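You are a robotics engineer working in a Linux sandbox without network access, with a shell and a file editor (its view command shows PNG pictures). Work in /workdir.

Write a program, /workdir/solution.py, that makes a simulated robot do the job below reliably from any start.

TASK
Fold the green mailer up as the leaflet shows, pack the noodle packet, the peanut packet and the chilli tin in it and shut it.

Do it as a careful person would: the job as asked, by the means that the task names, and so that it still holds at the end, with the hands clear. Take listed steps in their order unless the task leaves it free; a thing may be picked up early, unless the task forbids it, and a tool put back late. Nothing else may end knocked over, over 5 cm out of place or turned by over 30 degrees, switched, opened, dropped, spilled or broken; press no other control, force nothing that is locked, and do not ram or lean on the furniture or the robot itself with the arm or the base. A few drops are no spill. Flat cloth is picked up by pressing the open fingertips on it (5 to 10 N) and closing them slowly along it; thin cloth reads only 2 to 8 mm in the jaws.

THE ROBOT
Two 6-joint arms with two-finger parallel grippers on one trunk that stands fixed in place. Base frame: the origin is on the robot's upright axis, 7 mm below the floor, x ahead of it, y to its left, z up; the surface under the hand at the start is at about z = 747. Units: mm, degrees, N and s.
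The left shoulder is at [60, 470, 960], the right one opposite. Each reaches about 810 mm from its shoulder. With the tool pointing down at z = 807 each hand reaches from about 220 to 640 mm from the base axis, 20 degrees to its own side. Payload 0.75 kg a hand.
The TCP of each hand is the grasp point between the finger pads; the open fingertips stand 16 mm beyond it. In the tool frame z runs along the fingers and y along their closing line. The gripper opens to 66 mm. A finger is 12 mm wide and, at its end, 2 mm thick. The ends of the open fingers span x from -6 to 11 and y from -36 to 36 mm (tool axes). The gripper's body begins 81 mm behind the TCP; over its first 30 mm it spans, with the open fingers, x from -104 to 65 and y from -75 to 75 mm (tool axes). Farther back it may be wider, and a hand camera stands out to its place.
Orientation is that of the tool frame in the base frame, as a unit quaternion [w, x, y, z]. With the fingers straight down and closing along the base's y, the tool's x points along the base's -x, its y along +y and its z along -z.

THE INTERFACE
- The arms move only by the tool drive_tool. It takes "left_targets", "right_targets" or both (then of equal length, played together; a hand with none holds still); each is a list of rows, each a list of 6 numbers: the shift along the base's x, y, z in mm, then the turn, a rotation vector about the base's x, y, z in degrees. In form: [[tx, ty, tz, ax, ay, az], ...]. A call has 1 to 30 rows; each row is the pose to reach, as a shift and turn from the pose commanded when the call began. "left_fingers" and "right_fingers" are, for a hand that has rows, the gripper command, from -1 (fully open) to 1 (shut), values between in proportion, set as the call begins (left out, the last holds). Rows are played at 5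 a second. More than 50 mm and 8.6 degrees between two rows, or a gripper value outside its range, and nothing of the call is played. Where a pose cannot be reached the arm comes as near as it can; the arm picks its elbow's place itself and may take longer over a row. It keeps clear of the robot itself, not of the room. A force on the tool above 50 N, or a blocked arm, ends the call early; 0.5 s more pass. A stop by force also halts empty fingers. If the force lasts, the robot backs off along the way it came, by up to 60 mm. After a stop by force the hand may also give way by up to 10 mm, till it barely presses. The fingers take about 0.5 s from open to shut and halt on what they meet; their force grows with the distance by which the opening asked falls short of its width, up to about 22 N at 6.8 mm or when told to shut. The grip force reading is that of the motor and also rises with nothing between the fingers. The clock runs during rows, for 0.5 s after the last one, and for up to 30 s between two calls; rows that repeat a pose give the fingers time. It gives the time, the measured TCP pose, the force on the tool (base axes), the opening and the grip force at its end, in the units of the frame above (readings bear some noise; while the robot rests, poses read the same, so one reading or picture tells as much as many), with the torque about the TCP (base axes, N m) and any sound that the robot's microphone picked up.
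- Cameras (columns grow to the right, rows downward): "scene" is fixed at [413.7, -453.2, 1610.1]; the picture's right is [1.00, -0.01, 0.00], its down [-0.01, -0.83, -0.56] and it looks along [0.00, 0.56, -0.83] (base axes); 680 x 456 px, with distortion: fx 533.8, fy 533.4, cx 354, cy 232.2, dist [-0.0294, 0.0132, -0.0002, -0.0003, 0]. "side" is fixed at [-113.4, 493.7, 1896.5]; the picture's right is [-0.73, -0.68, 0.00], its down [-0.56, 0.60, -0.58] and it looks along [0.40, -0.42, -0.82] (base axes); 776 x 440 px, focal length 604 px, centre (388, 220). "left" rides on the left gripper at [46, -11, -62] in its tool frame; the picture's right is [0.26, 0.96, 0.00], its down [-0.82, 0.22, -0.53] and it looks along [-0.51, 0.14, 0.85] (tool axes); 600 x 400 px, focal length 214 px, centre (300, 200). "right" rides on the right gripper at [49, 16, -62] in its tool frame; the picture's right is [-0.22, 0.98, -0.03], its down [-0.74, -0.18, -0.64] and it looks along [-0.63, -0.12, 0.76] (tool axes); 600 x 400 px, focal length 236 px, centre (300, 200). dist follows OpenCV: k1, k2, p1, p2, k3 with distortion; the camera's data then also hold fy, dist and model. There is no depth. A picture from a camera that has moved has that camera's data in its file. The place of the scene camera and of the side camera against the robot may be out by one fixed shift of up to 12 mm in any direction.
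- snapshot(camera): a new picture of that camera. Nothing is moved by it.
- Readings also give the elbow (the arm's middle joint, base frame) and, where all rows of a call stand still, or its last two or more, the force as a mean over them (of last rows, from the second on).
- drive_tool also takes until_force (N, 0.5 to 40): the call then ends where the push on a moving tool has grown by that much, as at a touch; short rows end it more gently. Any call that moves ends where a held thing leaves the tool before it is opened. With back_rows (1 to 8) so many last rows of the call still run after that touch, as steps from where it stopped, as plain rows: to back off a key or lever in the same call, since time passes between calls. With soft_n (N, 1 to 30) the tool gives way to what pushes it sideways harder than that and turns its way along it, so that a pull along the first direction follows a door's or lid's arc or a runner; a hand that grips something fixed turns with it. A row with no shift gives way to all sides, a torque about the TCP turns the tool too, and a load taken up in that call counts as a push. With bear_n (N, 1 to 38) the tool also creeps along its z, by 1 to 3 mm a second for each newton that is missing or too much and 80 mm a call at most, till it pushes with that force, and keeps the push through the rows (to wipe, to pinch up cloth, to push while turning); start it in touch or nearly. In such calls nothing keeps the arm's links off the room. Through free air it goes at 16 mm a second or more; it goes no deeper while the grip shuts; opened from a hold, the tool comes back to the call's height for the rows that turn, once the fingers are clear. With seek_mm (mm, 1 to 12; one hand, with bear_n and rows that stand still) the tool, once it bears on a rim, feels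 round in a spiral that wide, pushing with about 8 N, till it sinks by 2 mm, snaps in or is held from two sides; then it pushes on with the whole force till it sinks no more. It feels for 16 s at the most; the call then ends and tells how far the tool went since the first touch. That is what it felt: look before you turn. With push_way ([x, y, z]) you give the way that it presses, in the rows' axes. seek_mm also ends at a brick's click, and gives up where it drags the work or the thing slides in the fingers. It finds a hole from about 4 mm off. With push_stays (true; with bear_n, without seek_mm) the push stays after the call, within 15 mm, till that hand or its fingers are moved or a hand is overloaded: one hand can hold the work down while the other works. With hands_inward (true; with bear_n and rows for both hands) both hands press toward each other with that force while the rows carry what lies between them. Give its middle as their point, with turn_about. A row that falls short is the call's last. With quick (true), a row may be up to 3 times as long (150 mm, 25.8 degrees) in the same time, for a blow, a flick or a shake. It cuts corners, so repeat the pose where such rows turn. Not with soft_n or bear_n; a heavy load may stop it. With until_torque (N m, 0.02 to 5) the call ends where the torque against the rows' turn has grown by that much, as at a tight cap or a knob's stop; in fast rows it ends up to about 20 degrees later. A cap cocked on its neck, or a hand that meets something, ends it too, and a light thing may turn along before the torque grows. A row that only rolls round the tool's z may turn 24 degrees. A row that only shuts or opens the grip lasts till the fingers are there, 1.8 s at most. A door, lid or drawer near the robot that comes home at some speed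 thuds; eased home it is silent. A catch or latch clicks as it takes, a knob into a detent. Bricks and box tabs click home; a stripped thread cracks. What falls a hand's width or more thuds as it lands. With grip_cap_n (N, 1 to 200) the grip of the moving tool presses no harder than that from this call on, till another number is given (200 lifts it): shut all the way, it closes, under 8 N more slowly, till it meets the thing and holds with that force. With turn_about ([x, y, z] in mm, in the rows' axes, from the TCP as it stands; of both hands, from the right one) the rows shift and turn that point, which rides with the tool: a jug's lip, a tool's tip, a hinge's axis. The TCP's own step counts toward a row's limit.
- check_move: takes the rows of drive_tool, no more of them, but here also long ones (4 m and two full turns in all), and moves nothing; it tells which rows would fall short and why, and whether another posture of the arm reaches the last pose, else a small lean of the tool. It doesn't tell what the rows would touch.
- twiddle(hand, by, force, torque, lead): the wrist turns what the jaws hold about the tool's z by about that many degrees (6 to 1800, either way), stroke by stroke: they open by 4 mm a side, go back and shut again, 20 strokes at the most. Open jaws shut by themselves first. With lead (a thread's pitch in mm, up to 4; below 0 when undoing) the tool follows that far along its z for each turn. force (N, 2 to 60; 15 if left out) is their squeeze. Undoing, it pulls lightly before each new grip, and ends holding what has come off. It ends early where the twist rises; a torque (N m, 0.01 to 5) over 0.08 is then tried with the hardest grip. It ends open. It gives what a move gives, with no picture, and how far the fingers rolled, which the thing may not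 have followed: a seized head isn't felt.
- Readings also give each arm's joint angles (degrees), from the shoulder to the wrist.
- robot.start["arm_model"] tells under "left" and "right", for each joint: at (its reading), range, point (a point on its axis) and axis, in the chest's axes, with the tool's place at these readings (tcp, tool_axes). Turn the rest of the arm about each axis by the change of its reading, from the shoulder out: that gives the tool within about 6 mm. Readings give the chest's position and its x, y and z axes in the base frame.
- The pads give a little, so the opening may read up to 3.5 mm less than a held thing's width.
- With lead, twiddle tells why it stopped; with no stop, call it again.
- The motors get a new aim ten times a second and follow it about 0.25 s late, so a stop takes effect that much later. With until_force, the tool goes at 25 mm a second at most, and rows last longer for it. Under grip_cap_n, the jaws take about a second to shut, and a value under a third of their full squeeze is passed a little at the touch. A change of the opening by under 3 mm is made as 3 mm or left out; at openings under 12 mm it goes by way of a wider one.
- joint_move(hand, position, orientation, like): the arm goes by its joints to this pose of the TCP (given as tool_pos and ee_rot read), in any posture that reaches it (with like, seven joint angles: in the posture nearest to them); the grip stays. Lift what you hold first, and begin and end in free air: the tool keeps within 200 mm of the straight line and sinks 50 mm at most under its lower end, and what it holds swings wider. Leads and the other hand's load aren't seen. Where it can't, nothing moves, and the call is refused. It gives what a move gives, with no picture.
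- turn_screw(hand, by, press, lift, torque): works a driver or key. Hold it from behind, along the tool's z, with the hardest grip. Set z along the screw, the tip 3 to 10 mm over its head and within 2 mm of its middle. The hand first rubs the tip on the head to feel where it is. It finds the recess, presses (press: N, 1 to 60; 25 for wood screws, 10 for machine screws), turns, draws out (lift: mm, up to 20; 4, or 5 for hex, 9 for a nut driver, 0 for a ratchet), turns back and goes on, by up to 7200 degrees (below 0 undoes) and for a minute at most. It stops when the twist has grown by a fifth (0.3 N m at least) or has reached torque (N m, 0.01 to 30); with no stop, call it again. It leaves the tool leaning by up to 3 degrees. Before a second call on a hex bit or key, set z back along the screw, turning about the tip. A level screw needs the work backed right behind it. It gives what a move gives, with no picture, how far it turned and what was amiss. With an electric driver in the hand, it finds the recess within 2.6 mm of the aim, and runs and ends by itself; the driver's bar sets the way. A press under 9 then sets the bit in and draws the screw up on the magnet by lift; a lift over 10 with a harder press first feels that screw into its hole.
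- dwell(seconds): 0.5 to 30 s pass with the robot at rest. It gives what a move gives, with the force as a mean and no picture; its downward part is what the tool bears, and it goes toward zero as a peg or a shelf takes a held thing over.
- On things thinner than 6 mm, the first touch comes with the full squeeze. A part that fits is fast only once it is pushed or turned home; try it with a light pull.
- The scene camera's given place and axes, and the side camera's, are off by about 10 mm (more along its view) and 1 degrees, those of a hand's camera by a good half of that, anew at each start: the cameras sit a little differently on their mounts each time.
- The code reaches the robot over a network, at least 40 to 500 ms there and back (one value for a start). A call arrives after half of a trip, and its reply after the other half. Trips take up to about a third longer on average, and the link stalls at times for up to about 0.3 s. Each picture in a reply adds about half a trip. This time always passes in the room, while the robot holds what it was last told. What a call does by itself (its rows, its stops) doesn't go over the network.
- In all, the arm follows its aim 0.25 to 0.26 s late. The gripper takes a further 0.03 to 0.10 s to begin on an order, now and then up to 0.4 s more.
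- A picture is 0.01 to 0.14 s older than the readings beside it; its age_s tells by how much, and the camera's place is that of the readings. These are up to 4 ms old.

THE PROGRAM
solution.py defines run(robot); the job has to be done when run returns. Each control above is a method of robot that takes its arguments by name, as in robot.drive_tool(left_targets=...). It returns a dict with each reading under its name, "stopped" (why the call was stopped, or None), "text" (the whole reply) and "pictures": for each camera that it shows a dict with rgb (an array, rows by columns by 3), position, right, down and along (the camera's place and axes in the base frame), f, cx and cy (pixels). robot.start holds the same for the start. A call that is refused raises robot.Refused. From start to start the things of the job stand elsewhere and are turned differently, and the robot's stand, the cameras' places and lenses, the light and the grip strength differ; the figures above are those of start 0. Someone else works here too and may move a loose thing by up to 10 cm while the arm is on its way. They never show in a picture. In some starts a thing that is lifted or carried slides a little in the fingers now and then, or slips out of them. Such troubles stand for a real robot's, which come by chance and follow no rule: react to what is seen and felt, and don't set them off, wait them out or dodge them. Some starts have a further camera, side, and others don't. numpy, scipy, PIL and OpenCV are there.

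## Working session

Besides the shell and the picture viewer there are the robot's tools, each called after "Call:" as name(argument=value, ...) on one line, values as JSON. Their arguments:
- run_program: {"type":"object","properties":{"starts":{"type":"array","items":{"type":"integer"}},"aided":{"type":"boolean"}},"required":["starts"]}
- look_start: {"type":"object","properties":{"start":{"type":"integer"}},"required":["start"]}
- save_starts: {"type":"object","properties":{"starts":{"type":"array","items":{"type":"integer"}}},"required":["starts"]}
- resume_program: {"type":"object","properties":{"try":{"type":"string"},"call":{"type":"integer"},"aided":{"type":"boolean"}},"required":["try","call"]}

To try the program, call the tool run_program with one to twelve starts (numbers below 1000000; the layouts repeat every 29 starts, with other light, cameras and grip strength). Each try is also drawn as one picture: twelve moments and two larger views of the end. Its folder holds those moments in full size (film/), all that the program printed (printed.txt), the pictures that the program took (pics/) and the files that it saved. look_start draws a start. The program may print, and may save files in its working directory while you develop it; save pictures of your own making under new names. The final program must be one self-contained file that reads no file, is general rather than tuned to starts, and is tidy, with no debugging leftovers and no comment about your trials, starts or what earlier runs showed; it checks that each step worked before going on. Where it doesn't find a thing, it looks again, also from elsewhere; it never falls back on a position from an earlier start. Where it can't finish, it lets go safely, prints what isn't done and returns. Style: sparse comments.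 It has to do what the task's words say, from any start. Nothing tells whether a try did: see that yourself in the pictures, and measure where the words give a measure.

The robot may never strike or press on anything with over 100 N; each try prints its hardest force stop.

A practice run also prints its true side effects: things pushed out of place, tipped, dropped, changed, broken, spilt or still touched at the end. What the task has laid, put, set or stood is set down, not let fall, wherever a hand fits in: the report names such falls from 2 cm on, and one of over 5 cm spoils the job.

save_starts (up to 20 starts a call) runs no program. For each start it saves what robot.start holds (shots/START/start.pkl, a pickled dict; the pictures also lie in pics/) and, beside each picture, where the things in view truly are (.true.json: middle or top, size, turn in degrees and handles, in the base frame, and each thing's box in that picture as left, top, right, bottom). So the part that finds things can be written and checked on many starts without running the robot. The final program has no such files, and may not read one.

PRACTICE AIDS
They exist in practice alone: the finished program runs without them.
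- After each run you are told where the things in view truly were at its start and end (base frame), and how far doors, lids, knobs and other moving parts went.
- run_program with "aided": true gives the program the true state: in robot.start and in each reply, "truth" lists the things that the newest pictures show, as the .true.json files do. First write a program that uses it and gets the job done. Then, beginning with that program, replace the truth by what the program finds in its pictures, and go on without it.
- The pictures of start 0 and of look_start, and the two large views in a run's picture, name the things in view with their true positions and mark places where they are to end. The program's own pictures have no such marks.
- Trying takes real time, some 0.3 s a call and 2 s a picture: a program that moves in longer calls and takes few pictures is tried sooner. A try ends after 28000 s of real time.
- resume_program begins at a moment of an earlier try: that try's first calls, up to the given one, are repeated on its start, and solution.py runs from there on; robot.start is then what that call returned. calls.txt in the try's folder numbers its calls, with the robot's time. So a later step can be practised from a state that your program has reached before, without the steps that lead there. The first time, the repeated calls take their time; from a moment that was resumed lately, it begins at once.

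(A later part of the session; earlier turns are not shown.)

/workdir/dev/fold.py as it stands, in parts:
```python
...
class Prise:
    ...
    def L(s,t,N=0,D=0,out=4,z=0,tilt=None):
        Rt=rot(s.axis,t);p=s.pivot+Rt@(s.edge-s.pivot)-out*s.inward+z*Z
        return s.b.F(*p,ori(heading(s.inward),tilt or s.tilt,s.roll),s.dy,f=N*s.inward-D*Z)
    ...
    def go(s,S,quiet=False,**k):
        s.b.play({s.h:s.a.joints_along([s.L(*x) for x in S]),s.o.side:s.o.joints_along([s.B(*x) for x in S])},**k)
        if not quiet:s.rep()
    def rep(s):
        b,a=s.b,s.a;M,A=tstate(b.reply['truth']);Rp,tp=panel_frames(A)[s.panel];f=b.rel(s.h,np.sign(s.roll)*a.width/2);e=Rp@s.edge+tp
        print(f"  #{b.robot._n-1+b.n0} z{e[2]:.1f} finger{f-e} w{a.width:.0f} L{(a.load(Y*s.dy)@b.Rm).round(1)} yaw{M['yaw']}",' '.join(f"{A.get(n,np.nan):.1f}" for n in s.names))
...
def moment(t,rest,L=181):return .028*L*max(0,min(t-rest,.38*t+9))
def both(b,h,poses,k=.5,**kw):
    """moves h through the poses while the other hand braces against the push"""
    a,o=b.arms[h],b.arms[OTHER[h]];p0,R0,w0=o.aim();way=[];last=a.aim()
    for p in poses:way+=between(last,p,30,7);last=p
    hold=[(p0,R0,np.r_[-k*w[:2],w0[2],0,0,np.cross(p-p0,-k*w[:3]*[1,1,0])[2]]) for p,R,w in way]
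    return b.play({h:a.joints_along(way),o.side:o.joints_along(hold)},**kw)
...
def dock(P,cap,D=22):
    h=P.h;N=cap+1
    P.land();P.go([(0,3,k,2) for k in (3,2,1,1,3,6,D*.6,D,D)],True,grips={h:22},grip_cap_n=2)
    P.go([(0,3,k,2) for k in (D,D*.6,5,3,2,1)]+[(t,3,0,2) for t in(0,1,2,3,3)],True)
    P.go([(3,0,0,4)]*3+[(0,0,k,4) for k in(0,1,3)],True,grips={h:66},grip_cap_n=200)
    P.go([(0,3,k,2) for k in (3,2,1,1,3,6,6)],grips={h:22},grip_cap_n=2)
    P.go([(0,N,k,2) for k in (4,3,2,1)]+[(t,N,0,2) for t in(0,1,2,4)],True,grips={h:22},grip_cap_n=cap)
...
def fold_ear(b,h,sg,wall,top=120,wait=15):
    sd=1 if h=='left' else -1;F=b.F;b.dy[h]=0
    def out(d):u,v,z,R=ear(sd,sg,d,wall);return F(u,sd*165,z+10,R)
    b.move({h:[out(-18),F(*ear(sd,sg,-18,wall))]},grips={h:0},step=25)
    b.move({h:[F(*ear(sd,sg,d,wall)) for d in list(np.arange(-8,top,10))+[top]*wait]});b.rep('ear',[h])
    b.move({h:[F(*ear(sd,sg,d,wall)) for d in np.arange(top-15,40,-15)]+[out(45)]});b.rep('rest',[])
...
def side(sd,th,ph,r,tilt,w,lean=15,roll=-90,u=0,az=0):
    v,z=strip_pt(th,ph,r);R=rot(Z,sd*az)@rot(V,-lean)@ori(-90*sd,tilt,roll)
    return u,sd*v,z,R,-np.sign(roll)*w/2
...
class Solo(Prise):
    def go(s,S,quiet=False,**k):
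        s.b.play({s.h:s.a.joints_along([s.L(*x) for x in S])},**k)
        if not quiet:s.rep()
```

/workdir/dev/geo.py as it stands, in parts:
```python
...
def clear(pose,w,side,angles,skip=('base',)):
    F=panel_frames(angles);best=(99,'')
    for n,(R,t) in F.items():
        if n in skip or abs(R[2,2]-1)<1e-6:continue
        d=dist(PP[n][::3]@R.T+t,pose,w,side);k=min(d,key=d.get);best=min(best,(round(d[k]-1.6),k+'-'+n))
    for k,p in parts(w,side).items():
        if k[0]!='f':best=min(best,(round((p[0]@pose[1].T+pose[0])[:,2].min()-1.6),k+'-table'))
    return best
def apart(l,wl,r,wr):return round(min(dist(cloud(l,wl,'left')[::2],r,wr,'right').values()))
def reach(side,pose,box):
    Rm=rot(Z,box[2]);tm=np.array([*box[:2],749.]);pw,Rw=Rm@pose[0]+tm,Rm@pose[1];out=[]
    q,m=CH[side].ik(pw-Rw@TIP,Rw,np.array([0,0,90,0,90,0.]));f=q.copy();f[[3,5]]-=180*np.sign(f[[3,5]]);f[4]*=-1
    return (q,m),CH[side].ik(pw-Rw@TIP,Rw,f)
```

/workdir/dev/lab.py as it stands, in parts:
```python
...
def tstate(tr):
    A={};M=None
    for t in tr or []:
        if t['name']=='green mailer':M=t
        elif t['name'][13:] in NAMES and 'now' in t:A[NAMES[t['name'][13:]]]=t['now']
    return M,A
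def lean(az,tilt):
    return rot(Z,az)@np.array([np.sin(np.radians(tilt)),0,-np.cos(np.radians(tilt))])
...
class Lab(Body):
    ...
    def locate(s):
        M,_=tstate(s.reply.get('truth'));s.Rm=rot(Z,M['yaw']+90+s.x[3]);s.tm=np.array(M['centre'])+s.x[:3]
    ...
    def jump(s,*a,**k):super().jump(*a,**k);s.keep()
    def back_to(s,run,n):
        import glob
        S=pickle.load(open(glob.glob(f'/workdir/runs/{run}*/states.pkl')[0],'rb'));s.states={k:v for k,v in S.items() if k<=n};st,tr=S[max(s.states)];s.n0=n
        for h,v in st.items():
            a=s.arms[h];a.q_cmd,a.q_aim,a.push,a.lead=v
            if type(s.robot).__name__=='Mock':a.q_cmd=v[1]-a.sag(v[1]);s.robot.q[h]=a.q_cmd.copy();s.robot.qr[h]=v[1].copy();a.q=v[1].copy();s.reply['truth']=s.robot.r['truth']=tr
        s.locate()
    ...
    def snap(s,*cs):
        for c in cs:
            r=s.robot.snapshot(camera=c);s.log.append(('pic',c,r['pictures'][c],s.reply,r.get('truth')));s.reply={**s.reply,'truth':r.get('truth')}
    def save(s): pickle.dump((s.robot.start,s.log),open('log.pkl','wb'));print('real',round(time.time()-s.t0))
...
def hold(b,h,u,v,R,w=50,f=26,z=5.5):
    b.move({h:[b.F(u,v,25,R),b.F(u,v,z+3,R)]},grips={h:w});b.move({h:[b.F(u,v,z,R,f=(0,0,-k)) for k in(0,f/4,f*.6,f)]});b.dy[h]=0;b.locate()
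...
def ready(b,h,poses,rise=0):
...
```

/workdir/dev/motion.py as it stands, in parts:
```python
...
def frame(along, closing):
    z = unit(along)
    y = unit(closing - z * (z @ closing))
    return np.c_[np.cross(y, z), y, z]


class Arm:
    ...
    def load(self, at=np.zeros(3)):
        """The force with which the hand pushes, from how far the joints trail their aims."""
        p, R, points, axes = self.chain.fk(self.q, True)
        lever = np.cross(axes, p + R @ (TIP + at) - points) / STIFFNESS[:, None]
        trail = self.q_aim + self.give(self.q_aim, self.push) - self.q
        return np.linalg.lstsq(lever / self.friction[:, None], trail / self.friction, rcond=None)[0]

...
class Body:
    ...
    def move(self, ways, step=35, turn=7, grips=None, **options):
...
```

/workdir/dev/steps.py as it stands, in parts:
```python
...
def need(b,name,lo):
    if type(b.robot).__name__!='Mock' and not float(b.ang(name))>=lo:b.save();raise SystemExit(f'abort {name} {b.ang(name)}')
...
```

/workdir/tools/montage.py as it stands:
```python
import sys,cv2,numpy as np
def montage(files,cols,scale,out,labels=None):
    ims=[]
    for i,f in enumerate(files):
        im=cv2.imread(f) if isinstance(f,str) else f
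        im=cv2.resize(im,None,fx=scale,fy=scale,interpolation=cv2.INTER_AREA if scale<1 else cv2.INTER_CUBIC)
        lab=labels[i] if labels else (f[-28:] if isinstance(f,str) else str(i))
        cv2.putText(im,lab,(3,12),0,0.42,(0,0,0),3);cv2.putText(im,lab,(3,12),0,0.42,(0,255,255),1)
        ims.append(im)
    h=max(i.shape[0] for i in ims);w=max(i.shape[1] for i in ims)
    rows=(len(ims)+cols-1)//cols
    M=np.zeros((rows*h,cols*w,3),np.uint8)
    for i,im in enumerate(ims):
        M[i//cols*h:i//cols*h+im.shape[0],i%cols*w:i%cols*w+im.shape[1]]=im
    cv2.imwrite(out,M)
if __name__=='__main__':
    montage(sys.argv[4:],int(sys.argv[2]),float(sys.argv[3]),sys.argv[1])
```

View /workdir/view/a.png

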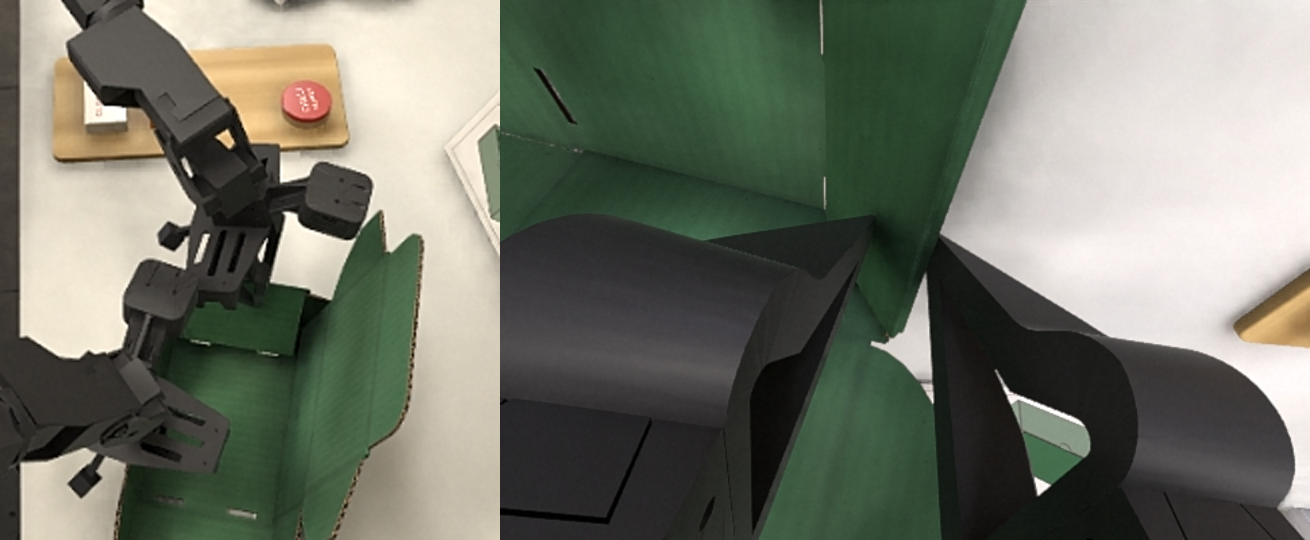

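```bash
cd /workdir && cat >> dev/fold.py <<'EOF'
def fo(b,t,w=34,v=-30,r=45,f=1,gap=0):
    n=np.array([s(t),0,c(t)]);e=np.array([-c(t),0,s(t)])
    return b.F(*(np.array([-56.5,v,0])+r*e-(2+gap)*n),ori(0,np.interp(t,(75,140),(16,24)),90),w/2,f=f*moment(t,0)/r*n)
def fr(b,t,w,v=-30,N=5):
    n=np.array([s(t),0,c(t)]);e=np.array([-c(t),0,s(t)]);R=ori(0,np.interp(t,(36,60,78),(17.4,19,16)),90)
    p=np.array([-56.5,v,0])+63*e-1.6*n+np.interp(t,(36,50,60,70),(0,4,10,17))*R[:,2]
    return b.F(*p,R,w/2,f=N*U)
def ear(sd,sg,d,wall,e=36,r=15):
    k=e*s(d)-5*c(d);wall=wall+np.interp(d,(20,110),(0,8))
    return sg*(56.5+r*c(wall)-k*s(wall)),sd*(90+e*c(d)+5*s(d)),r*s(wall)+k*c(wall),ori(-sd*np.interp(d,(30,100),(92,68) if sg>0 else(80,85)),47,sd*np.interp(d,(30,100),(-8,0) if sg>0 else(0,12)))
EOF
cat > /tmp/t.py <<'EOF'
import sys;sys.path.insert(0,'/workdir/dev')
from fold import *
import geo,itertools
class B: Rm=np.eye(3);tm=np.zeros(3);P=Lab.P;F=Lab.F
b=B();res=[]
for u,v,az,tilt,w in itertools.product((22,28,34),(55,70),(-90,-82,-74),(38,48),(20,36)):
    p=b.F(u,v,5.5,ori(az,tilt,0))[:2]
    cl=min(geo.clear(p,w,'left',dict(back=bk,front=t)) for t,bk in((110,80),(125,80),(143,80)))
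    res.append((cl,u,v,az,tilt,w,geo.apart(p,w,fo(b,143)[:2],34)))
for r in sorted(res)[::-1][:8]:print(r)
res=[]
for u,v,az,tilt,roll,w in itertools.product((-10,0),(-30,),(30,60,90),(8,16),(-90,90),(50,)):
    R=frame(lean(az,tilt),V*np.sign(roll));p=b.F(u,v,3,R)[:2]
    cl=geo.clear(p,w,'right',dict(back=82,front=82,bearR=75,fearR=75))
    print(cl,u,v,az,tilt,roll,R[:,0].round(1),min(geo.apart(b.F(*side(1,90,ph,42,(180-ph)/2,ww,15,90))[:2],ww,p,w) for ph,ww in((80,66),(100,62),(120,52))),geo.reach('right',p,(387,-100,-15))[0])
EOF
python3 /tmp/t.py
```

```text
((1, 'rail-wingL'), 34, 70, -82, 48, 20, 30)
((-1, 'f--fearL'), 28, 70, -82, 48, 20, 26)
((-3, 'rail-wingL'), 28, 70, -90, 48, 20, 30)
((-3, 'rail-wingL'), 22, 70, -90, 48, 20, 24)
((-3, 'f--fearL'), 34, 70, -74, 48, 20, 28)
((-5, 'f+-bearL'), 34, 70, -82, 48, 36, 30)
((-5, 'f+-bearL'), 34, 70, -90, 48, 20, 33)
((-6, 'f+-bearL'), 28, 70, -90, 48, 36, 30)
(12, 'f+-fearR') -10 -30 30 8 -90 [1.  0.  0.1] 14 (array([  50.6,   34.7,   99.2,   -7.3,   39.8, -109.4]), np.float64(35.303360842839005))
(-16, 'block-lid') -10 -30 30 8 90 [-1.   0.  -0.1] 14 (array([49.7, 35. , 98.3, -7. , 40.3, 69.5]), np.float64(34.98757820410819))
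(5, 'f+-fearR') -10 -30 30 16 -90 [1.  0.  0.2] 19 (array([ 52.9,  32.5, 105.4, -19.4,  30.7, -97.3]), np.float64(37.46884188910651))
(-5, 'cam-front') -10 -30 30 16 90 [-1.   0.  -0.2] 19 (array([ 52. ,  32.6, 104.7, -18.6,  31.2,  81. ]), np.float64(37.357329975243466))
(10, 'f+-fearR') -10 -30 60 8 -90 [1.  0.  0.1] 17 (array([  48.6,   34. ,  100.6,   -0.9,   37.4, -116. ]), np.float64(36.027090631421416))
(-20, 'block-lid') -10 -30 60 8 90 [-1.   0.  -0.1] 17 (array([47.8, 34.4, 99.7, -0.6, 38. , 62.9]), np.float64(35.638391170896476))
(1, 'f+-fearR') -10 -30 60 16 -90 [1.  0.  0.1] 27 (array([  48.9,   31.1,  108.2,   -2.6,   24.7, -114.9]), np.float64(38.887382397918714))
(-14, 'block-lid') -10 -30 60 16 90 [-1.   0.  -0.1] 27 (array([ 48. ,  31.4, 107.4,  -1.8,  25.3,  63.5]), np.float64(38.6247803003576))
(9, 'f+-fearR') -10 -30 90 8 -90 [1. 0. 0.] 18 (array([  46.6,   34.4,   99.7,    6. ,   39. , -122.8]), np.float64(35.615743188725254))
(-21, 'block-lid') -10 -30 90 8 90 [-1.  0. -0.] 18 (array([45.8, 34.9, 98.7,  6.2, 39.6, 56.2]), np.float64(35.12438122011009))
(1, 'f+-fearR') -10 -30 90 16 -90 [1. 0. 0.] 30 (array([  44.7,   31.9,  106.4,   16.8,   28.8, -134.2]), np.float64(38.09179108022424))
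(-21, 'block-lid') -10 -30 90 16 90 [-1.  0. -0.] 30 (array([ 43.8,  32.4, 105.5,  16.9,  29.5,  44.9]), np.float64(37.611148700745986))
(10, 'cam-lid') 0 -30 30 8 -90 [1.  0.  0.1] 13 (array([  49.4,   35.3,   98. ,   -7. ,   40.3, -110.8]), np.float64(34.72841163664349))
(-23, 'block-lid') 0 -30 30 8 90 [-1.   0.  -0.1] 13 (array([48.5, 35.6, 97.1, -6.7, 40.8, 68.1]), np.float64(34.38829094135435))
(8, 'f+-fearR') 0 -30 30 16 -90 [1.  0.  0.2] 19 (array([ 51.6,  33. , 104.4, -18.7,  30.9, -99.2]), np.float64(36.98077513149414))
(-10, 'block-lid') 0 -30 30 16 90 [-1.   0.  -0.2] 19 (array([ 50.8,  33.2, 103.6, -17.9,  31.4,  79.1]), np.float64(36.84531372771274))
(6, 'cam-back') 0 -30 60 8 -90 [1.  0.  0.1] 17 (array([  47.5,   34.6,   99.4,   -0.6,   38. , -117.4]), np.float64(35.418464878384945))
(-22, 'block-lid') 0 -30 60 8 90 [-1.   0.  -0.1] 17 (array([46.6, 35. , 98.4, -0.3, 38.6, 61.5]), np.float64(35.005925431439884))
(3, 'f+-fearR') 0 -30 60 16 -90 [1.  0.  0.1] 26 (array([  47.6,   31.7,  107.1,   -1.8,   25.2, -116.9]), np.float64(38.331229017676264))
(-21, 'block-lid') 0 -30 60 16 90 [-1.   0.  -0.1] 26 (array([ 46.7,  32. , 106.2,  -1. ,  25.9,  61.5]), np.float64(38.04525871168926))
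(2, 'cam-back') 0 -30 90 8 -90 [1. 0. 0.] 18 (array([  45.5,   35. ,   98.4,    6.1,   39.7, -124. ]), np.float64(34.95999871590635))
(-21, 'block-lid') 0 -30 90 8 90 [-1.  0. -0.] 18 (array([44.7, 35.6, 97.3,  6.3, 40.4, 55.1]), np.float64(34.44518578664648))
(2, 'cam-back') 0 -30 90 16 -90 [1. 0. 0.] 30 (array([  43.5,   32.6,  105.1,   16.9,   29.6, -135.3]), np.float64(37.445426460388354))
(-21, 'block-lid') 0 -30 90 16 90 [-1.  0. -0.] 30 (array([ 42.6,  33.1, 104.1,  17. ,  30.4,  43.8]), np.float64(36.94272573642179))
```

```bash
cd /workdir && cat > /tmp/t.py <<'EOF'
import sys;sys.path.insert(0,'/workdir/dev')
from fold import *
import geo,itertools
class B: Rm=np.eye(3);tm=np.zeros(3);P=Lab.P;F=Lab.F
b=B();res=[]
for u,v,az,tilt,roll in itertools.product((22,30,38),(70,82),(-90,-80),(25,38,50),(-90,-45,0,45,90)):
    p=b.F(u,v,5,ori(az,tilt,roll))[:2];w=0
    cl=min(geo.clear(p,w,'left',dict(back=bk,front=t)) for t,bk in((120,80),(143,80)))
    res.append((cl,u,v,az,tilt,roll,p))
for r in sorted(res,key=lambda r:r[0])[::-1][:14]:print(r[:-1],geo.apart(r[-1],w,fo(b,143)[:2],34),[round(max(x[1] for x in geo.reach('left',r[-1],bx))) for bx in((387,-100,-15),(380,-230,-5))])
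EOF
python3 /tmp/t.py
```

```text
((2, 'cam-fearL'), 30, 82, -80, 38, 90) 18 [14, -5]
((2, 'cam-bearL'), 38, 82, -80, 38, -90) 29 [14, -7]
((2, 'cam-bearL'), 30, 82, -80, 38, -90) 22 [15, -3]
((1, 'cam-fearL'), 38, 82, -80, 38, 90) 24 [13, -12]
((0, 'f--fearL'), 22, 82, -80, 50, -90) 22 [16, 5]
((0, 'f--fearL'), 22, 82, -80, 38, -90) 17 [17, 0]
((0, 'f+-fearL'), 22, 82, -80, 38, 90) 12 [16, -2]
((0, 'cam-table'), 38, 82, -80, 50, 0) 32 [13, 1]
((0, 'cam-table'), 38, 82, -90, 50, 0) 38 [9, -7]
((0, 'cam-table'), 38, 70, -80, 50, 0) 32 [12, -2]
((0, 'cam-table'), 38, 70, -90, 50, 0) 36 [8, -15]
((0, 'cam-table'), 30, 82, -80, 50, 0) 29 [15, 3]
((0, 'cam-table'), 30, 82, -90, 50, 0) 33 [10, -4]
((0, 'cam-table'), 30, 70, -80, 50, 0) 26 [14, 0]
```

```bash
cd /workdir && cat > /tmp/t.py <<'EOF'
import sys;sys.path.insert(0,'/workdir/dev')
from fold import *
import geo,itertools
class B: Rm=np.eye(3);tm=np.zeros(3);P=Lab.P;F=Lab.F
b=B();rng=np.random.default_rng(0)
for top in(122,135):
  def score(x):
    p=b.F(x[0],x[1],5,ori(*x[2:5]))[:2];w=0
    cl=min(geo.clear(p,w,'left',dict(back=80,front=t)) for t in(60,90,top));ap=geo.apart(p,w,fo(b,top)[:2],34);rc=max(k[1] for k in geo.reach('left',p,(380,-230,-5)))
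    return min(cl[0],ap-15,rc+8,2*(86-x[1])),cl,ap,round(rc)
  for roll in(-90,-40,0,40,90):
    x=np.array([15,75,-80,38,roll],float);best=score(x)
    for i in range(70):
        y=x+rng.normal(size=5)*[4,4,6,4,8];sc=score(y)
        if sc[0]>=best[0]:x,best=y,sc
    print(top,x.round(),best)
EOF
time python3 /tmp/t.py
```

```text
122 [ 14.  83. -80.  36. -90.] (4, (5, 'cam-bearL'), 19, 0)
122 [ 24.  80. -83.  52. -49.] (-4, (-4, 'cam-table'), 17, 3)
122 [ 14.  71. -75.  34. -13.] (-2, (-2, 'rail-wingL'), 13, -8)
122 [ 24.  71. -81.  45.   9.] (4, (4, 'rail-fearL'), 30, -1)
122 [ 14.  82. -88.  47. 114.] (4, (4, 'rail-wingL'), 35, 0)
135 [  22.   84.  -79.   44. -110.] (3, (3, 'f+-fearL'), 21, 4)
135 [ 31.  84. -73.  42. -89.] (np.float64(4.178186690089802), (5, 'f--fearL'), 26, 3)
135 [ 13.  80. -86.  41.   6.] (3, (3, 'cam-fearL'), 25, -1)
135 [ 21.  72. -82.  47.   1.] (2, (2, 'cam-fearL'), 27, 0)
135 [ 23.  83. -86.  48.  86.] (6, (6, 'cam-fearL'), 27, 0)
real	0m3.874s
user	0m3.701s
sys	0m0.145s
```

```bash
cd /workdir && cat runs/062_start0/solution.py runs/062_start0/printed.txt runs/061_start0/solution.py runs/061_start0/printed.txt runs/055_start0/solution.py
```

```text
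import sys; sys.path.insert(0,'/workdir/dev')
from fold import *
def run(robot):
    b=Lab(robot);F=b.F;h='right';g='left';R=[h];b.back_to('061',58);a=b.arms[h];o=b.arms[g];b.dy[h]=33
    raise_front(b,True)
    up(b,'left',[(0,5,15),(-10,110,80)]);b.snap('scene');b.rep('free',R)
    b.move({h:[fp(b,h,t) for t in list(np.linspace(86,128,8))+[128]*18]});b.rep('over',R);b.snap('scene','left')
    b.move({h:[fp(b,h,t,66) for t in np.linspace(120,90,5)]});b.snap('scene');b.rep('90',R);b.locate()
    b.save()
64       #59 r[-80.5 -23.6  42.7] e[ 2.6 -0.8  1.3] F[-5  1 -4] L[ 4 -1  1] w43 M[ 384 -105  749] -105/0 back=79 front=75 lid=1
78       #60 r[-67.2 -15.6  27.7] e[-2.8  0.3  0.6] F[-6  0  4] L[ 5  2 -2] w32 M[ 384 -105  749] -105/0 back=79 front=72 lid=1
free     #63 r[-63.6 -12.7  27. ] e[-2.6 -0.7  1.4] F[-2 -6 22] L[  2   5 -16] w3 M[ 385 -101  749] -104/0 back=78 front=75
over     #64 r[-38.5 -10.5  21.6] e[2.1 1.5 1. ] F[-2 -3 14] L[ -2  -3 -10] w2 M[ 386 -100  749] -105/0 back=62 front=129
90       #68 r[-56.6 -11.4  27.8] e[0.  0.6 1.8] F[ 2  2 10] L[  0   1 -12] w2 M[ 385 -102  749] -105/0 back=62 front=90
real 43
import sys; sys.path.insert(0,'/workdir/dev')
from fold import *
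def run(robot):
    b=Lab(robot);F=b.F;h='right';g='left';R=[h];b.back_to('055',22);a=b.arms[h];o=b.arms[g];b.dy[h]=-33
    up(b,g,[(0,0,20)]);H=ori(-42,42,0);b.jump(g,F(-48,60,25,H));hold(b,g,-48,60,H,66,27)
    b.move({h:[F(*bfork(0,100,-150,-8)),F(*bfork(0,100,-146),f=(0,0,-2))]},step=12)
    b.move({h:[F(*bfork(0,95,-120),f=(0,0,-2)),F(*bfork(0,90,-76),f=(0,2,-1))]},step=5);b.rep('in',R);b.snap('scene')
    both(b,h,[push(b,bfork,t,moment(t,0)/85,1,r=90-t/10,v=-76+t/12) for t in list(np.linspace(6,108,16))+[108]*10]);b.rep('fork',R);need(b,'back',90)
    both(b,h,[push(b,bfork,t,moment(t,56)/85,1,v=-68) for t in(98,88,78,68,58,52)]+[F(*bfork(52,v=-170))]);b.rep('out',R);b.locate()
    up(b,g,[(0,0,20)]);H=ori(-70,38,0);b.jump(g,F(-90,116,25,H));hold(b,g,-90,116,H,46,27)
    b.move({h:[F(*bw(50,v=-170))]*3+[F(*bw(50))]},grips={h:0});b.dy[h]=0;b.rep('set')
    both(b,h,[push(b,bw,t,moment(t,56)/bwr(t),1) for t in np.linspace(56,95,7)]);b.rep('95',R)
    both(b,h,[push(b,bw,t,moment(t,56)/bwr(t),1) for t in np.linspace(100,130,6)]);b.rep('130',R);need(b,'back',115)
    for t in(138,146,154):both(b,h,[push(b,bw,t,moment(t,30)/bwr(t)+max(0,t-135)*.5,1)]*6);b.rep('top',R)
    def back(t):
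        p=bw(t);r=np.interp(t,(80,152),(48,56));n=np.array([-s(t),0,c(t)]);return F(*(np.array([56.5+r*c(t),p[1],r*s(t)])-6*n),p[3],f=n*moment(t,82)/r)
    b.move({h:[back(t) for t in np.linspace(146,72,10)]});b.rep('back',R);up(b,h,[(15,-130,0),(-150,-160,60)]);b.snap('scene');b.locate();b.rep('rest',[])
    up(b,g,[(0,0,25)]);H=ori(-82,38,0);b.jump(g,F(-12,72,25,H));hold(b,g,-3,68,H,55,27);b.rep('hold',[g])
    raise_front(b)
    up(b,'left',[(0,5,15),(-10,110,80)]);b.snap('scene');b.rep('free',R)
    b.move({h:[fp(b,h,t) for t in list(np.linspace(86,122,7))+[122]*18]});b.rep('over',R)
    b.move({h:[fp(b,h,t,66) for t in np.linspace(116,90,5)]});b.rep('90',R);b.locate()
    b.save()
in       #28 r[152.7 -82.3   0.2] e[ 6.2 -6.3  0.4] F[-5 -8  5] L[ 1  6 -2] w66 M[ 385 -112  749] -103/0 back=5 wingR=16
fork     #31 r[ 34.4 -67.6  74. ] e[-1.3 -0.6 -2.6] F[ 4 -1  4] L[-3 -1 -2] w66 M[ 385 -113  749] -103/0 back=110 lid=2 wingR=7
out      #32 r[ 111.9 -170.    61.4] e[ 1.7 -0.1  1.7] F[ 6  1 -6] L[0 0 0] w66 M[ 386 -114  749] -104/0 back=54 wingR=7
set      #37 l[-85.5 112.    5.8] e[0.5 0.1 0.3] F[-1  3 38] L[ -3   4 -28] w46 r[120.4 -72.1  69.7] e[-1.3  1.2  1.2] F[-9 -2  3] L[ 0 -1  1] w0 M[ 383 -109  749] -104/0 back=54 wingR=8
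95       #38 r[ 53.2 -62.7  76.6] e[-2.5  1.8 -0.6] F[10  2 -6] L[ 0  1 -2] w0 M[ 384 -109  751] -104/3 back=96 front=3 wingR=7
130      #39 r[ 14.7 -58.8  51. ] e[-5.4  1.1 -1.8] F[ 6  2 -4] L[-1  1 -4] w0 M[ 384 -110  749] -104/0 back=135 wingR=7
top      #40 r[ 12.5 -59.   47.5] e[-2.7  1.   2.2] F[7 1 3] L[ -1   4 -11] w0 M[ 383 -110  749] -104/0 back=138 bearR=-2 lid=2 wingR=7
top      #41 r[ 11.  -58.3  44.3] e[-0.7  1.6  6.8] F[ 9 -2 14] L[ -3   5 -22] w0 M[ 383 -110  749] -104/0 back=141 bearR=-5 lid=4 wingR=7
top      #42 r[ 10.6 -57.6  39.3] e[1.8 2.3 9.2] F[ 9 -4 20] L[ -4   4 -27] w0 M[ 382 -110  749] -105/0 back=143 bearR=-9 lid=2 wingR=7
back     #43 r[ 77.3 -69.   44.3] e[ 0.3 -0.   0.5] F[-8 -3  4] L[ 2  2 -2] w0 M[ 382 -110  749] -106/0 back=79 lid=1 wingR=7
rest     #45 M[ 382 -110  749] -106/0 wingR=7
hold     #49 l[-1.  62.2  5.6] e[0.3 0.2 0.1] F[-6  4 37] L[ -1   1 -27] w55 M[ 383 -104  749] -105/0 back=79 lid=1
  #56 z1.1 finger[ 0.2 -1.4 -1.4] w60 L[ 3.1  0.7 -6.5] yaw-105.0 1.0
  #58 z37.1 finger[ 0.2 -1.8 -1. ] w55 L[5.8 0.3 4.3] yaw-105.0 36.2
78       #60 r[-55.1 -17.6  29.1] e[ 9.3 -1.7  1.9] F[-3 -6  2] L[ 0  1 -1] w30 M[ 384 -105  749] -105/0 back=79 front=13 lid=1
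real 144
abort front 13
import sys; sys.path.insert(0,'/workdir/dev')
from fold import *
def run(robot):
    b=Lab(robot);F=b.F;h='right';R=[h];b.back_to('043',9);a=b.arms[h]
    rehold(b,'left',12,62,ori(-82,38,0),55,27)
    P=Prise(b,h,'wingR',(187,-136.1),7,-90,('back','wingR'));b.move({h:[P.L(0,z=40)]});b.snap(h);dock(P,2)
    P.go([(t,3,0,2,min(t*.6,7)) for t in(6,9,12,15,18,21,24,27,27,27,27)]);P.go([(24,0,0,2,5),(10,0,0,12,3)],grips={h:66},grip_cap_n=200);b.locate();need(b,'wingR',3)
    b.move({h:[F(*bfork(0,100,-150,-8)),F(*bfork(0,100,-146),f=(0,0,-2))]},step=12)
    b.move({h:[F(*bfork(0,95,-120),f=(0,0,-2)),F(*bfork(0,90,-76),f=(0,2,-1))]},step=5);b.rep('in',R);b.snap(h)
    both(b,h,[push(b,bfork,t,moment(t,0)/85,1,r=90-t/7,v=-76+t/8) for t in list(np.linspace(6,68,10))+[68]*12]);b.rep('fork',R);need(b,'back',50)
    both(b,h,[push(b,bfork,t,moment(t,33)/85,1,v=-68) for t in(58,48,38,28)]+[F(*bfork(28,v=-170))]);b.rep('out',R);b.locate()
    P=Prise(b,h,'front',(-119.4,-25),7,90);up(b,h,[(0,-20,60)]);ready(b,h,[P.L(0,z=60),P.L(0),P.L(40)]);b.snap(h);dock(P,4)
    P.go([(t,5,0,2,0,7+max(0,t-10)*.4) for t in(6,8,10,12,15,18,21,24,28,32,36)]);need(b,'front',25)
    both(b,h,[fr(b,t,55) for t in np.linspace(36,60,6)],grips={h:55},grip_cap_n=200);b.rep('60',R)
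    both(b,h,[fr(b,t,w) for t,w in((63,42),(66,30),(70,30),(74,30),(78,30))],grips={h:30});b.dy[h]=15;b.rep('78',R);need(b,'front',65)
    b.move({h:[fp(b,h,80,D=3),fp(b,h,80,D=6),fp(b,h,80)]},grips={h:0});b.dy[h]=0;b.rep('pinch',R)
    up(b,'left',[(0,5,15),(-10,110,80)]);b.snap('scene');b.rep('free',R)
    b.move({h:[fp(b,h,t) for t in list(np.linspace(86,134,9))+[134]*18]});b.rep('over',R)
    b.move({h:[fp(b,h,t,74) for t in np.linspace(128,75,9)]});b.move({h:[fp(b,h,75,75,0)]*2+[fp(b,h,75,75,0,r=100)]},grips={h:24});b.rep('rest',R);b.locate()
    b.save()
```

```bash
cd /workdir && cat > solution.py <<'EOF'
import sys; sys.path.insert(0,'/workdir/dev')
from fold import *
def run(robot):
    b=Lab(robot);F=b.F;h='right';g='left';R=[h];G=[g];b.back_to('061',45);a=b.arms[h];o=b.arms[g];b.snap('scene');b.locate()
    up(b,g,[(0,0,25)]);H=ori(-86,40,0);b.jump(g,F(0,154,25,H));hold(b,g,0,154,H,66,27);b.rep('hold',G)
    P=Prise(b,h,'front',(-119.4,30),7,90);ready(b,h,[P.L(0,z=60),P.L(0),P.L(40)]);dock(P,4)
    P.go([(t,5,0,2,0,7+max(0,t-10)*.4) for t in(6,8,10,12,15,18,21,24,28,32,36)]);need(b,'front',25)
    both(b,h,[fr(b,t,62,30) for t in np.linspace(40,64,6)]);b.rep('64',R);b.dy[h]=17
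    both(b,h,[fo(b,t,v=30) for t in np.linspace(74,120,8)],grips={h:34},grip_cap_n=200);b.rep('120',R);need(b,'front',100)
    both(b,h,[fo(b,t,v=30) for t in[127,134]+[141]*14]);b.rep('top',R);b.snap('scene')
    both(b,h,[fo(b,t,v=30,f=(t-70)/70) for t in np.linspace(134,70,8)]);up(b,h,[(-5,0,50)]);b.rep('rest',R);b.locate()
    ready(b,h,[F(-40,-200,110,ear(-1,1,-18,78)[3])]);b.move({h:[F(60,-190,50,ear(-1,1,-18,78)[3])]});fold_ear(b,h,1,78,135)
    b.move({h:[F(-60,-175,30,ear(-1,-1,-18,77)[3])]});fold_ear(b,h,-1,77,145);b.snap('scene',h)
    b.save()
EOF
./mk
```

```text
ok 31 #24r.platform:-17 #25r.platform:-28 #26r.platform:-18
```

```bash
cd /workdir && cat >> dev/fold.py <<'EOF'
def ear(sd,sg,d,wall,e=36,r=15):
    k=e*s(d)-5*c(d);wall=wall+np.interp(d,(20,110),(0,8))
    return sg*(56.5+r*c(wall)-k*s(wall)),sd*(90+e*c(d)+5*s(d)),r*s(wall)+k*c(wall),ori(-sd*np.interp(d,(30,100),(92,68) if sg>0 else(84,88)),47 if sg>0 else 37,sd*np.interp(d,(30,100),(-8,0) if sg>0 else(0,12)))
EOF
./mk
```

```text
ok 31 #24r.platform:-8 #25r.platform:-18 #26r.platform:-8
```

```bash
cd /workdir && cat >> dev/fold.py <<'EOF'
def fold_ear(b,h,sg,wall,top=120,wait=15):
    sd=1 if h=='left' else -1;F=b.F;b.dy[h]=0
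    def out(d):u,v,z,R=ear(sd,sg,d,wall);return F(u,sd*165,z+10,R)
    u,v,z,R=ear(sd,sg,-18,wall)
    b.move({h:([out(-18)] if sg>0 else[F(0,sd*140,80,R),F(u-14,v,80,R)])+[F(u,v,z,R)]},grips={h:0},step=25)
    b.move({h:[F(*ear(sd,sg,d,wall)) for d in list(np.arange(-8,top,10))+[top]*wait]});b.rep('ear',[h])
    b.move({h:[F(*ear(sd,sg,d,wall)) for d in np.arange(top-15,40,-15)]+[out(45)]});b.rep('rest',[])
EOF
sed -i 's/b.move({h:\[F(-60,-175,30,ear(-1,-1,-18,77)\[3\])\]});//' solution.py; ./mk
```

```text
ok 30 #24r.platform:-12 #25r.platform:-8
```

```bash
cd /workdir && cat >> dev/fold.py <<'EOF'
def ear(sd,sg,d,wall,e=36):
    r=15 if sg>0 else np.interp(d,(0,70),(32,15))
    k=e*s(d)-5*c(d);wall=wall+np.interp(d,(20,110),(0,8))
    return sg*(56.5+r*c(wall)-k*s(wall)),sd*(90+e*c(d)+5*s(d)),r*s(wall)+k*c(wall),ori(-sd*np.interp(d,(30,100),(92,68) if sg>0 else(84,88)),47 if sg>0 else np.interp(d,(0,70),(22,42)),sd*np.interp(d,(30,100),(-8,0) if sg>0 else(0,12)))
EOF
./mk
```

```text
FAST 24 right [ 20.  10. 138. -99. -26.  57.] [  26.    7.  135. -124.  -24.   90.]
FAST 24 right [  26.    7.  135. -124.  -24.   90.] [  30.    5.  131. -148.  -28.  119.]
ok 30
```

Call:
resume_program(try="061_start0", call=45, aided=true)

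```text
start 0: the program ran to its end; ended at 146 s after 30 calls; force stops 0; side effects: kit box left side is still touched; picture: runs/069_start0/film.png
truly, at the start (base frame, mm): green mailer middle [368.0, -96.0, 749.0], turned -99.0 degrees; noodle packet middle [299.0, 245.0, 764.0], turned 94.0 degrees; green mailer inside top [372.0, -96.0, 750.0], turned -99.0 degrees; peanut packet middle [365.0, 238.0, 764.0], turned 97.0 degrees; chilli tin middle [504.0, 223.0, 764.0], turned 102.0 degrees; small goods board middle [394.0, 239.0, 751.0], turned -87.0 degrees; green mailer front wall middle [282.0, -81.0, 749.0], turned to 0.0 degrees (shut 90.0, open 0.0); green mailer left front ear middle [302.0, 32.0, 749.0], turned to -0.0 degrees (shut 90.0, open 0.0); green mailer left inner wall middle [400.0, 96.0, 749.0], turned to 0.0 degrees (shut 90.0, open 0.0); green mailer left outer wall middle [389.0, 28.0, 749.0], turned to -0.0 degrees (shut 90.0, open 0.0); green mailer left wall top middle [394.0, 62.0, 749.0], turned to 0.0 degrees (shut 90.0, open 0.0); green mailer right front ear middle [264.0, -195.0, 749.0], turned to -0.0 degrees (shut 90.0, open 0.0); green mailer right outer wall middle [348.0, -219.0, 749.0], turned to -0.0 degrees (shut 90.0, open 0.0); green mailer back wall middle [455.0, -110.0, 749.0], turned to -0.0 degrees (shut 90.0, open 0.0); green mailer left back ear middle [472.0, 3.0, 749.0], turned to 0.0 degrees (shut 90.0, open 0.0); green mailer right wall top middle [342.0, -253.0, 749.0], turned to 0.0 degrees (shut 90.0, open 0.0)
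truly, at the end (base frame, mm): green mailer middle [404.0, -104.0, 749.0], turned -101.0 degrees; noodle packet middle [299.0, 245.0, 764.0], turned 94.0 degrees; green mailer inside top [408.0, -104.0, 750.0], turned -101.0 degrees; peanut packet middle [365.0, 238.0, 764.0], turned 97.0 degrees; chilli tin middle [504.0, 223.0, 764.0], turned 102.0 degrees; green mailer left wall top middle [433.0, 54.0, 749.0], turned to 1.3 degrees (shut 90.0, open 0.0); green mailer left outer wall middle [427.0, 19.0, 749.0], turned to -0.1 degrees (shut 90.0, open 0.0); green mailer left inner wall middle [440.0, 87.0, 750.0], turned to -0.0 degrees (shut 90.0, open 0.0); green mailer right front ear middle [322.0, -205.0, 778.0], turned to 1.4 degrees (shut 90.0, open 0.0); green mailer left back ear middle [489.0, -3.0, 778.0], turned to -0.6 degrees (shut 90.0, open 0.0); green mailer left front ear middle [363.0, 21.0, 778.0], turned to -1.0 degrees (shut 90.0, open 0.0); green mailer right wall top middle [374.0, -261.0, 749.0], turned to 1.3 degrees (shut 90.0, open 0.0); green mailer right inner wall middle [368.0, -294.0, 750.0], turned to 0.4 degrees (shut 90.0, open 0.0); green mailer right outer wall middle [381.0, -226.0, 749.0], turned to 0.0 degrees (shut 90.0, open 0.0); green mailer right back ear middle [427.0, -208.0, 784.0], turned to 69.3 degrees (shut 90.0, open 0.0); green mailer left lid wing middle [511.0, -17.0, 863.0], turned to 0.0 degrees (shut 90.0, open 0.0)
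truly, parts that move: green mailer front wall turns from 90 (shut) to 0 (open) degrees: 0 at the start, 0 to 140 on the way, 110.9 at the end; green mailer left front ear turns from 90 (shut) to 0 (open) degrees: -0 at the start, -6.3 to 1.2 on the way, -1 at the end; green mailer left inner wall turns from 90 (shut) to 0 (open) degrees: 0 at the start, 0 to 0 on the way, -0 at the end; green mailer left outer wall turns from 90 (shut) to 0 (open) degrees: -0 at the start, -0.1 to 2.2 on the way, -0.1 at the end; green mailer left wall top turns from 90 (shut) to 0 (open) degrees: 0 at the start, 0 to 2.1 on the way, 1.3 at the end; green mailer right front ear turns from 90 (shut) to 0 (open) degrees: -0 at the start, -5.5 to 1.5 on the way, 1.4 at the end; green mailer right outer wall turns from 90 (shut) to 0 (open) degrees: -0 at the start, -0 to 0.8 on the way, 0 at the end; green mailer back wall turns from 90 (shut) to 0 (open) degrees: -0 at the start, -0 to 142.7 on the way, 74.5 at the end
hold     #50 l[  2.5 148.9   5.5] e[-0.5  0.  -0.1] F[-5  3 38] L[  0   0 -28] w66 M[ 383 -105  749] -105/0 back=79
  #56 z1.1 finger[ 0.1 -1.6 -1.4] w60 L[ 2.6 -1.1 -3.9] yaw-105.0 1.0
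  #58 z34.1 finger[-0.5 -1.1 -1.4] w56 L[6.1 0.3 2.4] yaw-105.0 32.8
64       #59 r[-78.6  29.2  44.4] e[ 4.9 -0.8  1.2] F[-8 -9  3] L[ 4 -1  1] w43 M[ 385 -105  749] -105/0 back=70 fearL=1 front=76 topL=2
120      #60 r[-29.3  30.7  40.2] e[6.5 0.7 0.2] F[-5 -5  4] L[ 2 -4  0] w34 M[ 385 -105  749] -105/0 back=70 fearL=1 front=124 topL=2
top      #61 r[-19.7  29.4  31.3] e[ 3.1 -0.6  1.5] F[-5 -3 11] L[ 4  0 -7] w34 M[ 385 -105  749] -105/0 back=70 fearL=-6 fearR=-5 front=140 topL=2
rest     #64 r[-81.3  29.5  88.3] e[-0.9 -0.8 -2. ] F[ 0  0 -4] L[ 0 -1  3] w34 M[ 385 -105  749] -105/0 back=70 fearL=-1 fearR=-1 front=78 topL=2
ear      #68 r[ 27.5 -68.5  15.6] e[-1.  -0.4 -1.3] F[-3 -5  4] L[0 0 0] w0 M[ 388 -103  749] -104/0 back=74 bearR=125 fearL=-1 fearR=-1 topL=1 wingR=7
rest     #69 M[ 388 -103  749] -104/0 bearR=69 fearL=-1 fearR=-1 topL=1 wingR=7
ear      #72 r[-33.7 -63.1  16.2] e[-0.5  0.2 -0.9] F[-2 -4  5] L[-3 -6  7] w0 M[ 404 -104  749] -101/0 bearR=69 fearL=-1 fearR=2 front=111 topL=1 topR=1
rest     #73 M[ 404 -104  749] -101/0 bearR=69 fearL=-1 fearR=1 topL=1 topR=1
real 112
```

```bash
cd /workdir && cat > tools/st.py <<'EOF'
import pickle,sys,glob
sys.path.insert(0,'/workdir/dev')
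from lab import *
S=pickle.load(open(glob.glob(f'/workdir/runs/{sys.argv[1]}*/states.pkl')[0],'rb'))
for k in sorted(S):
    if int(sys.argv[2])<=k<=int(sys.argv[3]):
        M,A=tstate(S[k][1]);print(k,M['centre'],M['yaw'],M['tilt'],*[A.get(n) for n in sys.argv[5:]],S[k][0][sys.argv[4]][1].round())
EOF
python3 tools/st.py 069 50 59 right back front;python3 tools/st.py 069 64 73 right back front fearR; python3 tools/montage.py view/a.png 4 .5 runs/069_start0/film/*
```

```text
50 [383.0, -105.0, 749.0] -105.0 0 79.1 None [ -6.  25. 134.  58.  82. -73.]
51 [384.0, -105.0, 749.0] -105.0 0 69.5 0.0 [62. 34. 86. -5. 59. -8.]
52 [384.0, -105.0, 749.0] -105.0 0 69.5 0.0 [62. 40. 87. -6. 51. -7.]
53 [384.0, -105.0, 749.0] -105.0 0 69.5 0.0 [62. 40. 87. -6. 51. -7.]
54 [384.0, -105.0, 749.0] -105.0 0 69.5 1.5 [62. 40. 87. -5. 51. -7.]
55 [384.0, -105.0, 749.0] -105.0 0 69.5 1.2 [62. 40. 87. -6. 51. -7.]
56 [384.0, -105.0, 749.0] -105.0 0 69.5 1.0 [62. 40. 87. -6. 51. -7.]
57 [384.0, -105.0, 749.0] -105.0 0 69.5 3.1 [62. 40. 87. -5. 51. -7.]
58 [385.0, -105.0, 752.0] -105.0 2 69.5 32.8 [ 65.  36.  88. -18.  55.   3.]
59 [385.0, -105.0, 749.0] -105.0 0 69.5 75.6 [ 62.  36.  87. -19.  55.   0.]
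64 [385.0, -105.0, 749.0] -105.0 0 69.5 77.9 -1.0 [ 63.  32.  85. -15.  61.  -3.]
65 [385.0, -105.0, 749.0] -104.0 0 None 77.9 -1.0 [  8.  -4. 152. -98. -44.  37.]
66 [385.0, -105.0, 749.0] -104.0 0 None None None [  2.  21. 133. -97. -46.  28.]
67 [388.0, -103.0, 749.0] -104.0 0 None None None [ 12.  32. 123. -87. -42.  27.]
68 [388.0, -103.0, 749.0] -104.0 0 74.5 None -1.0 [ 34.  27. 133. -25. -30.  12.]
69 [388.0, -103.0, 749.0] -104.0 0 None None -1.0 [  9.  23. 138. -77. -41.  19.]
70 [388.0, -103.0, 749.0] -104.0 0 None 77.8 -1.0 [  45.   12.  139. -133.  -13.  115.]
72 [404.0, -104.0, 749.0] -101.0 0 None 110.9 1.5 [ 36.  25. 133. -57. -28.  41.]
73 [404.0, -104.0, 749.0] -101.0 0 None None 1.4 [ 26.  11. 148. -73. -24.  40.]
```

View /workdir/view/a.png

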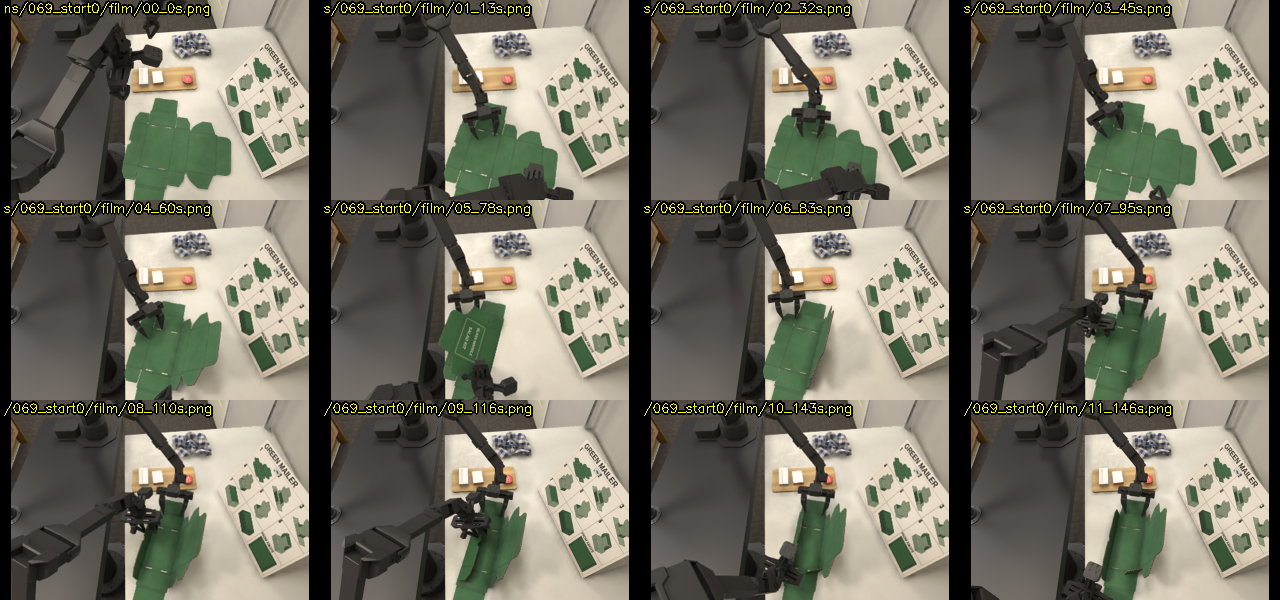

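```bash
cd /workdir && tail -8 runs/069_start0/calls.txt | cut -c1-250; python3 tools/montage.py view/a.png 2 1 runs/069_start0/film/10* $(ls runs/069_start0/pics/*png | tail -1)
```

```text
68 131.0 s drive_tool
69 133.2 s drive_tool
70 136.0 s drive_tool
71 142.5 s drive_tool
72 143.3 s drive_tool
73 145.5 s drive_tool
74 145.5 s snapshot
75 145.6 s snapshot
```

View /workdir/view/a.png

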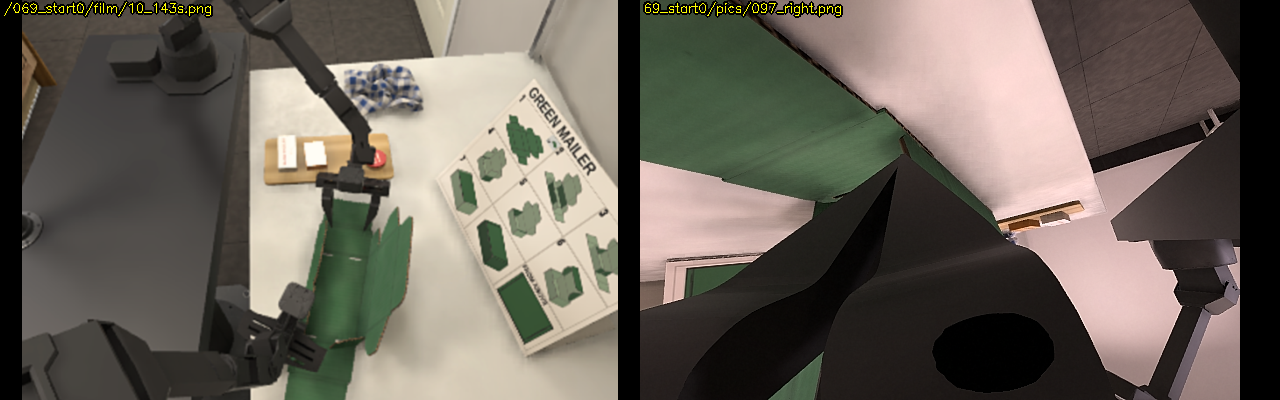

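```bash
cd /workdir && cat > solution.py <<'EOF'
import sys; sys.path.insert(0,'/workdir/dev')
from fold import *
def run(robot):
    b=Lab(robot);F=b.F;h='right';g='left';R=[h];G=[g];b.back_to('069',70);a=b.arms[h];o=b.arms[g];b.snap(h,'scene');b.locate();b.rep('0',R)
    for d in(-8,2,12,22,32,42):b.move({h:[F(*ear(-1,-1,d,77))]});b.rep(str(d),R)
    b.snap(h);b.save()
EOF
./mk
```

```text
ok 9
```

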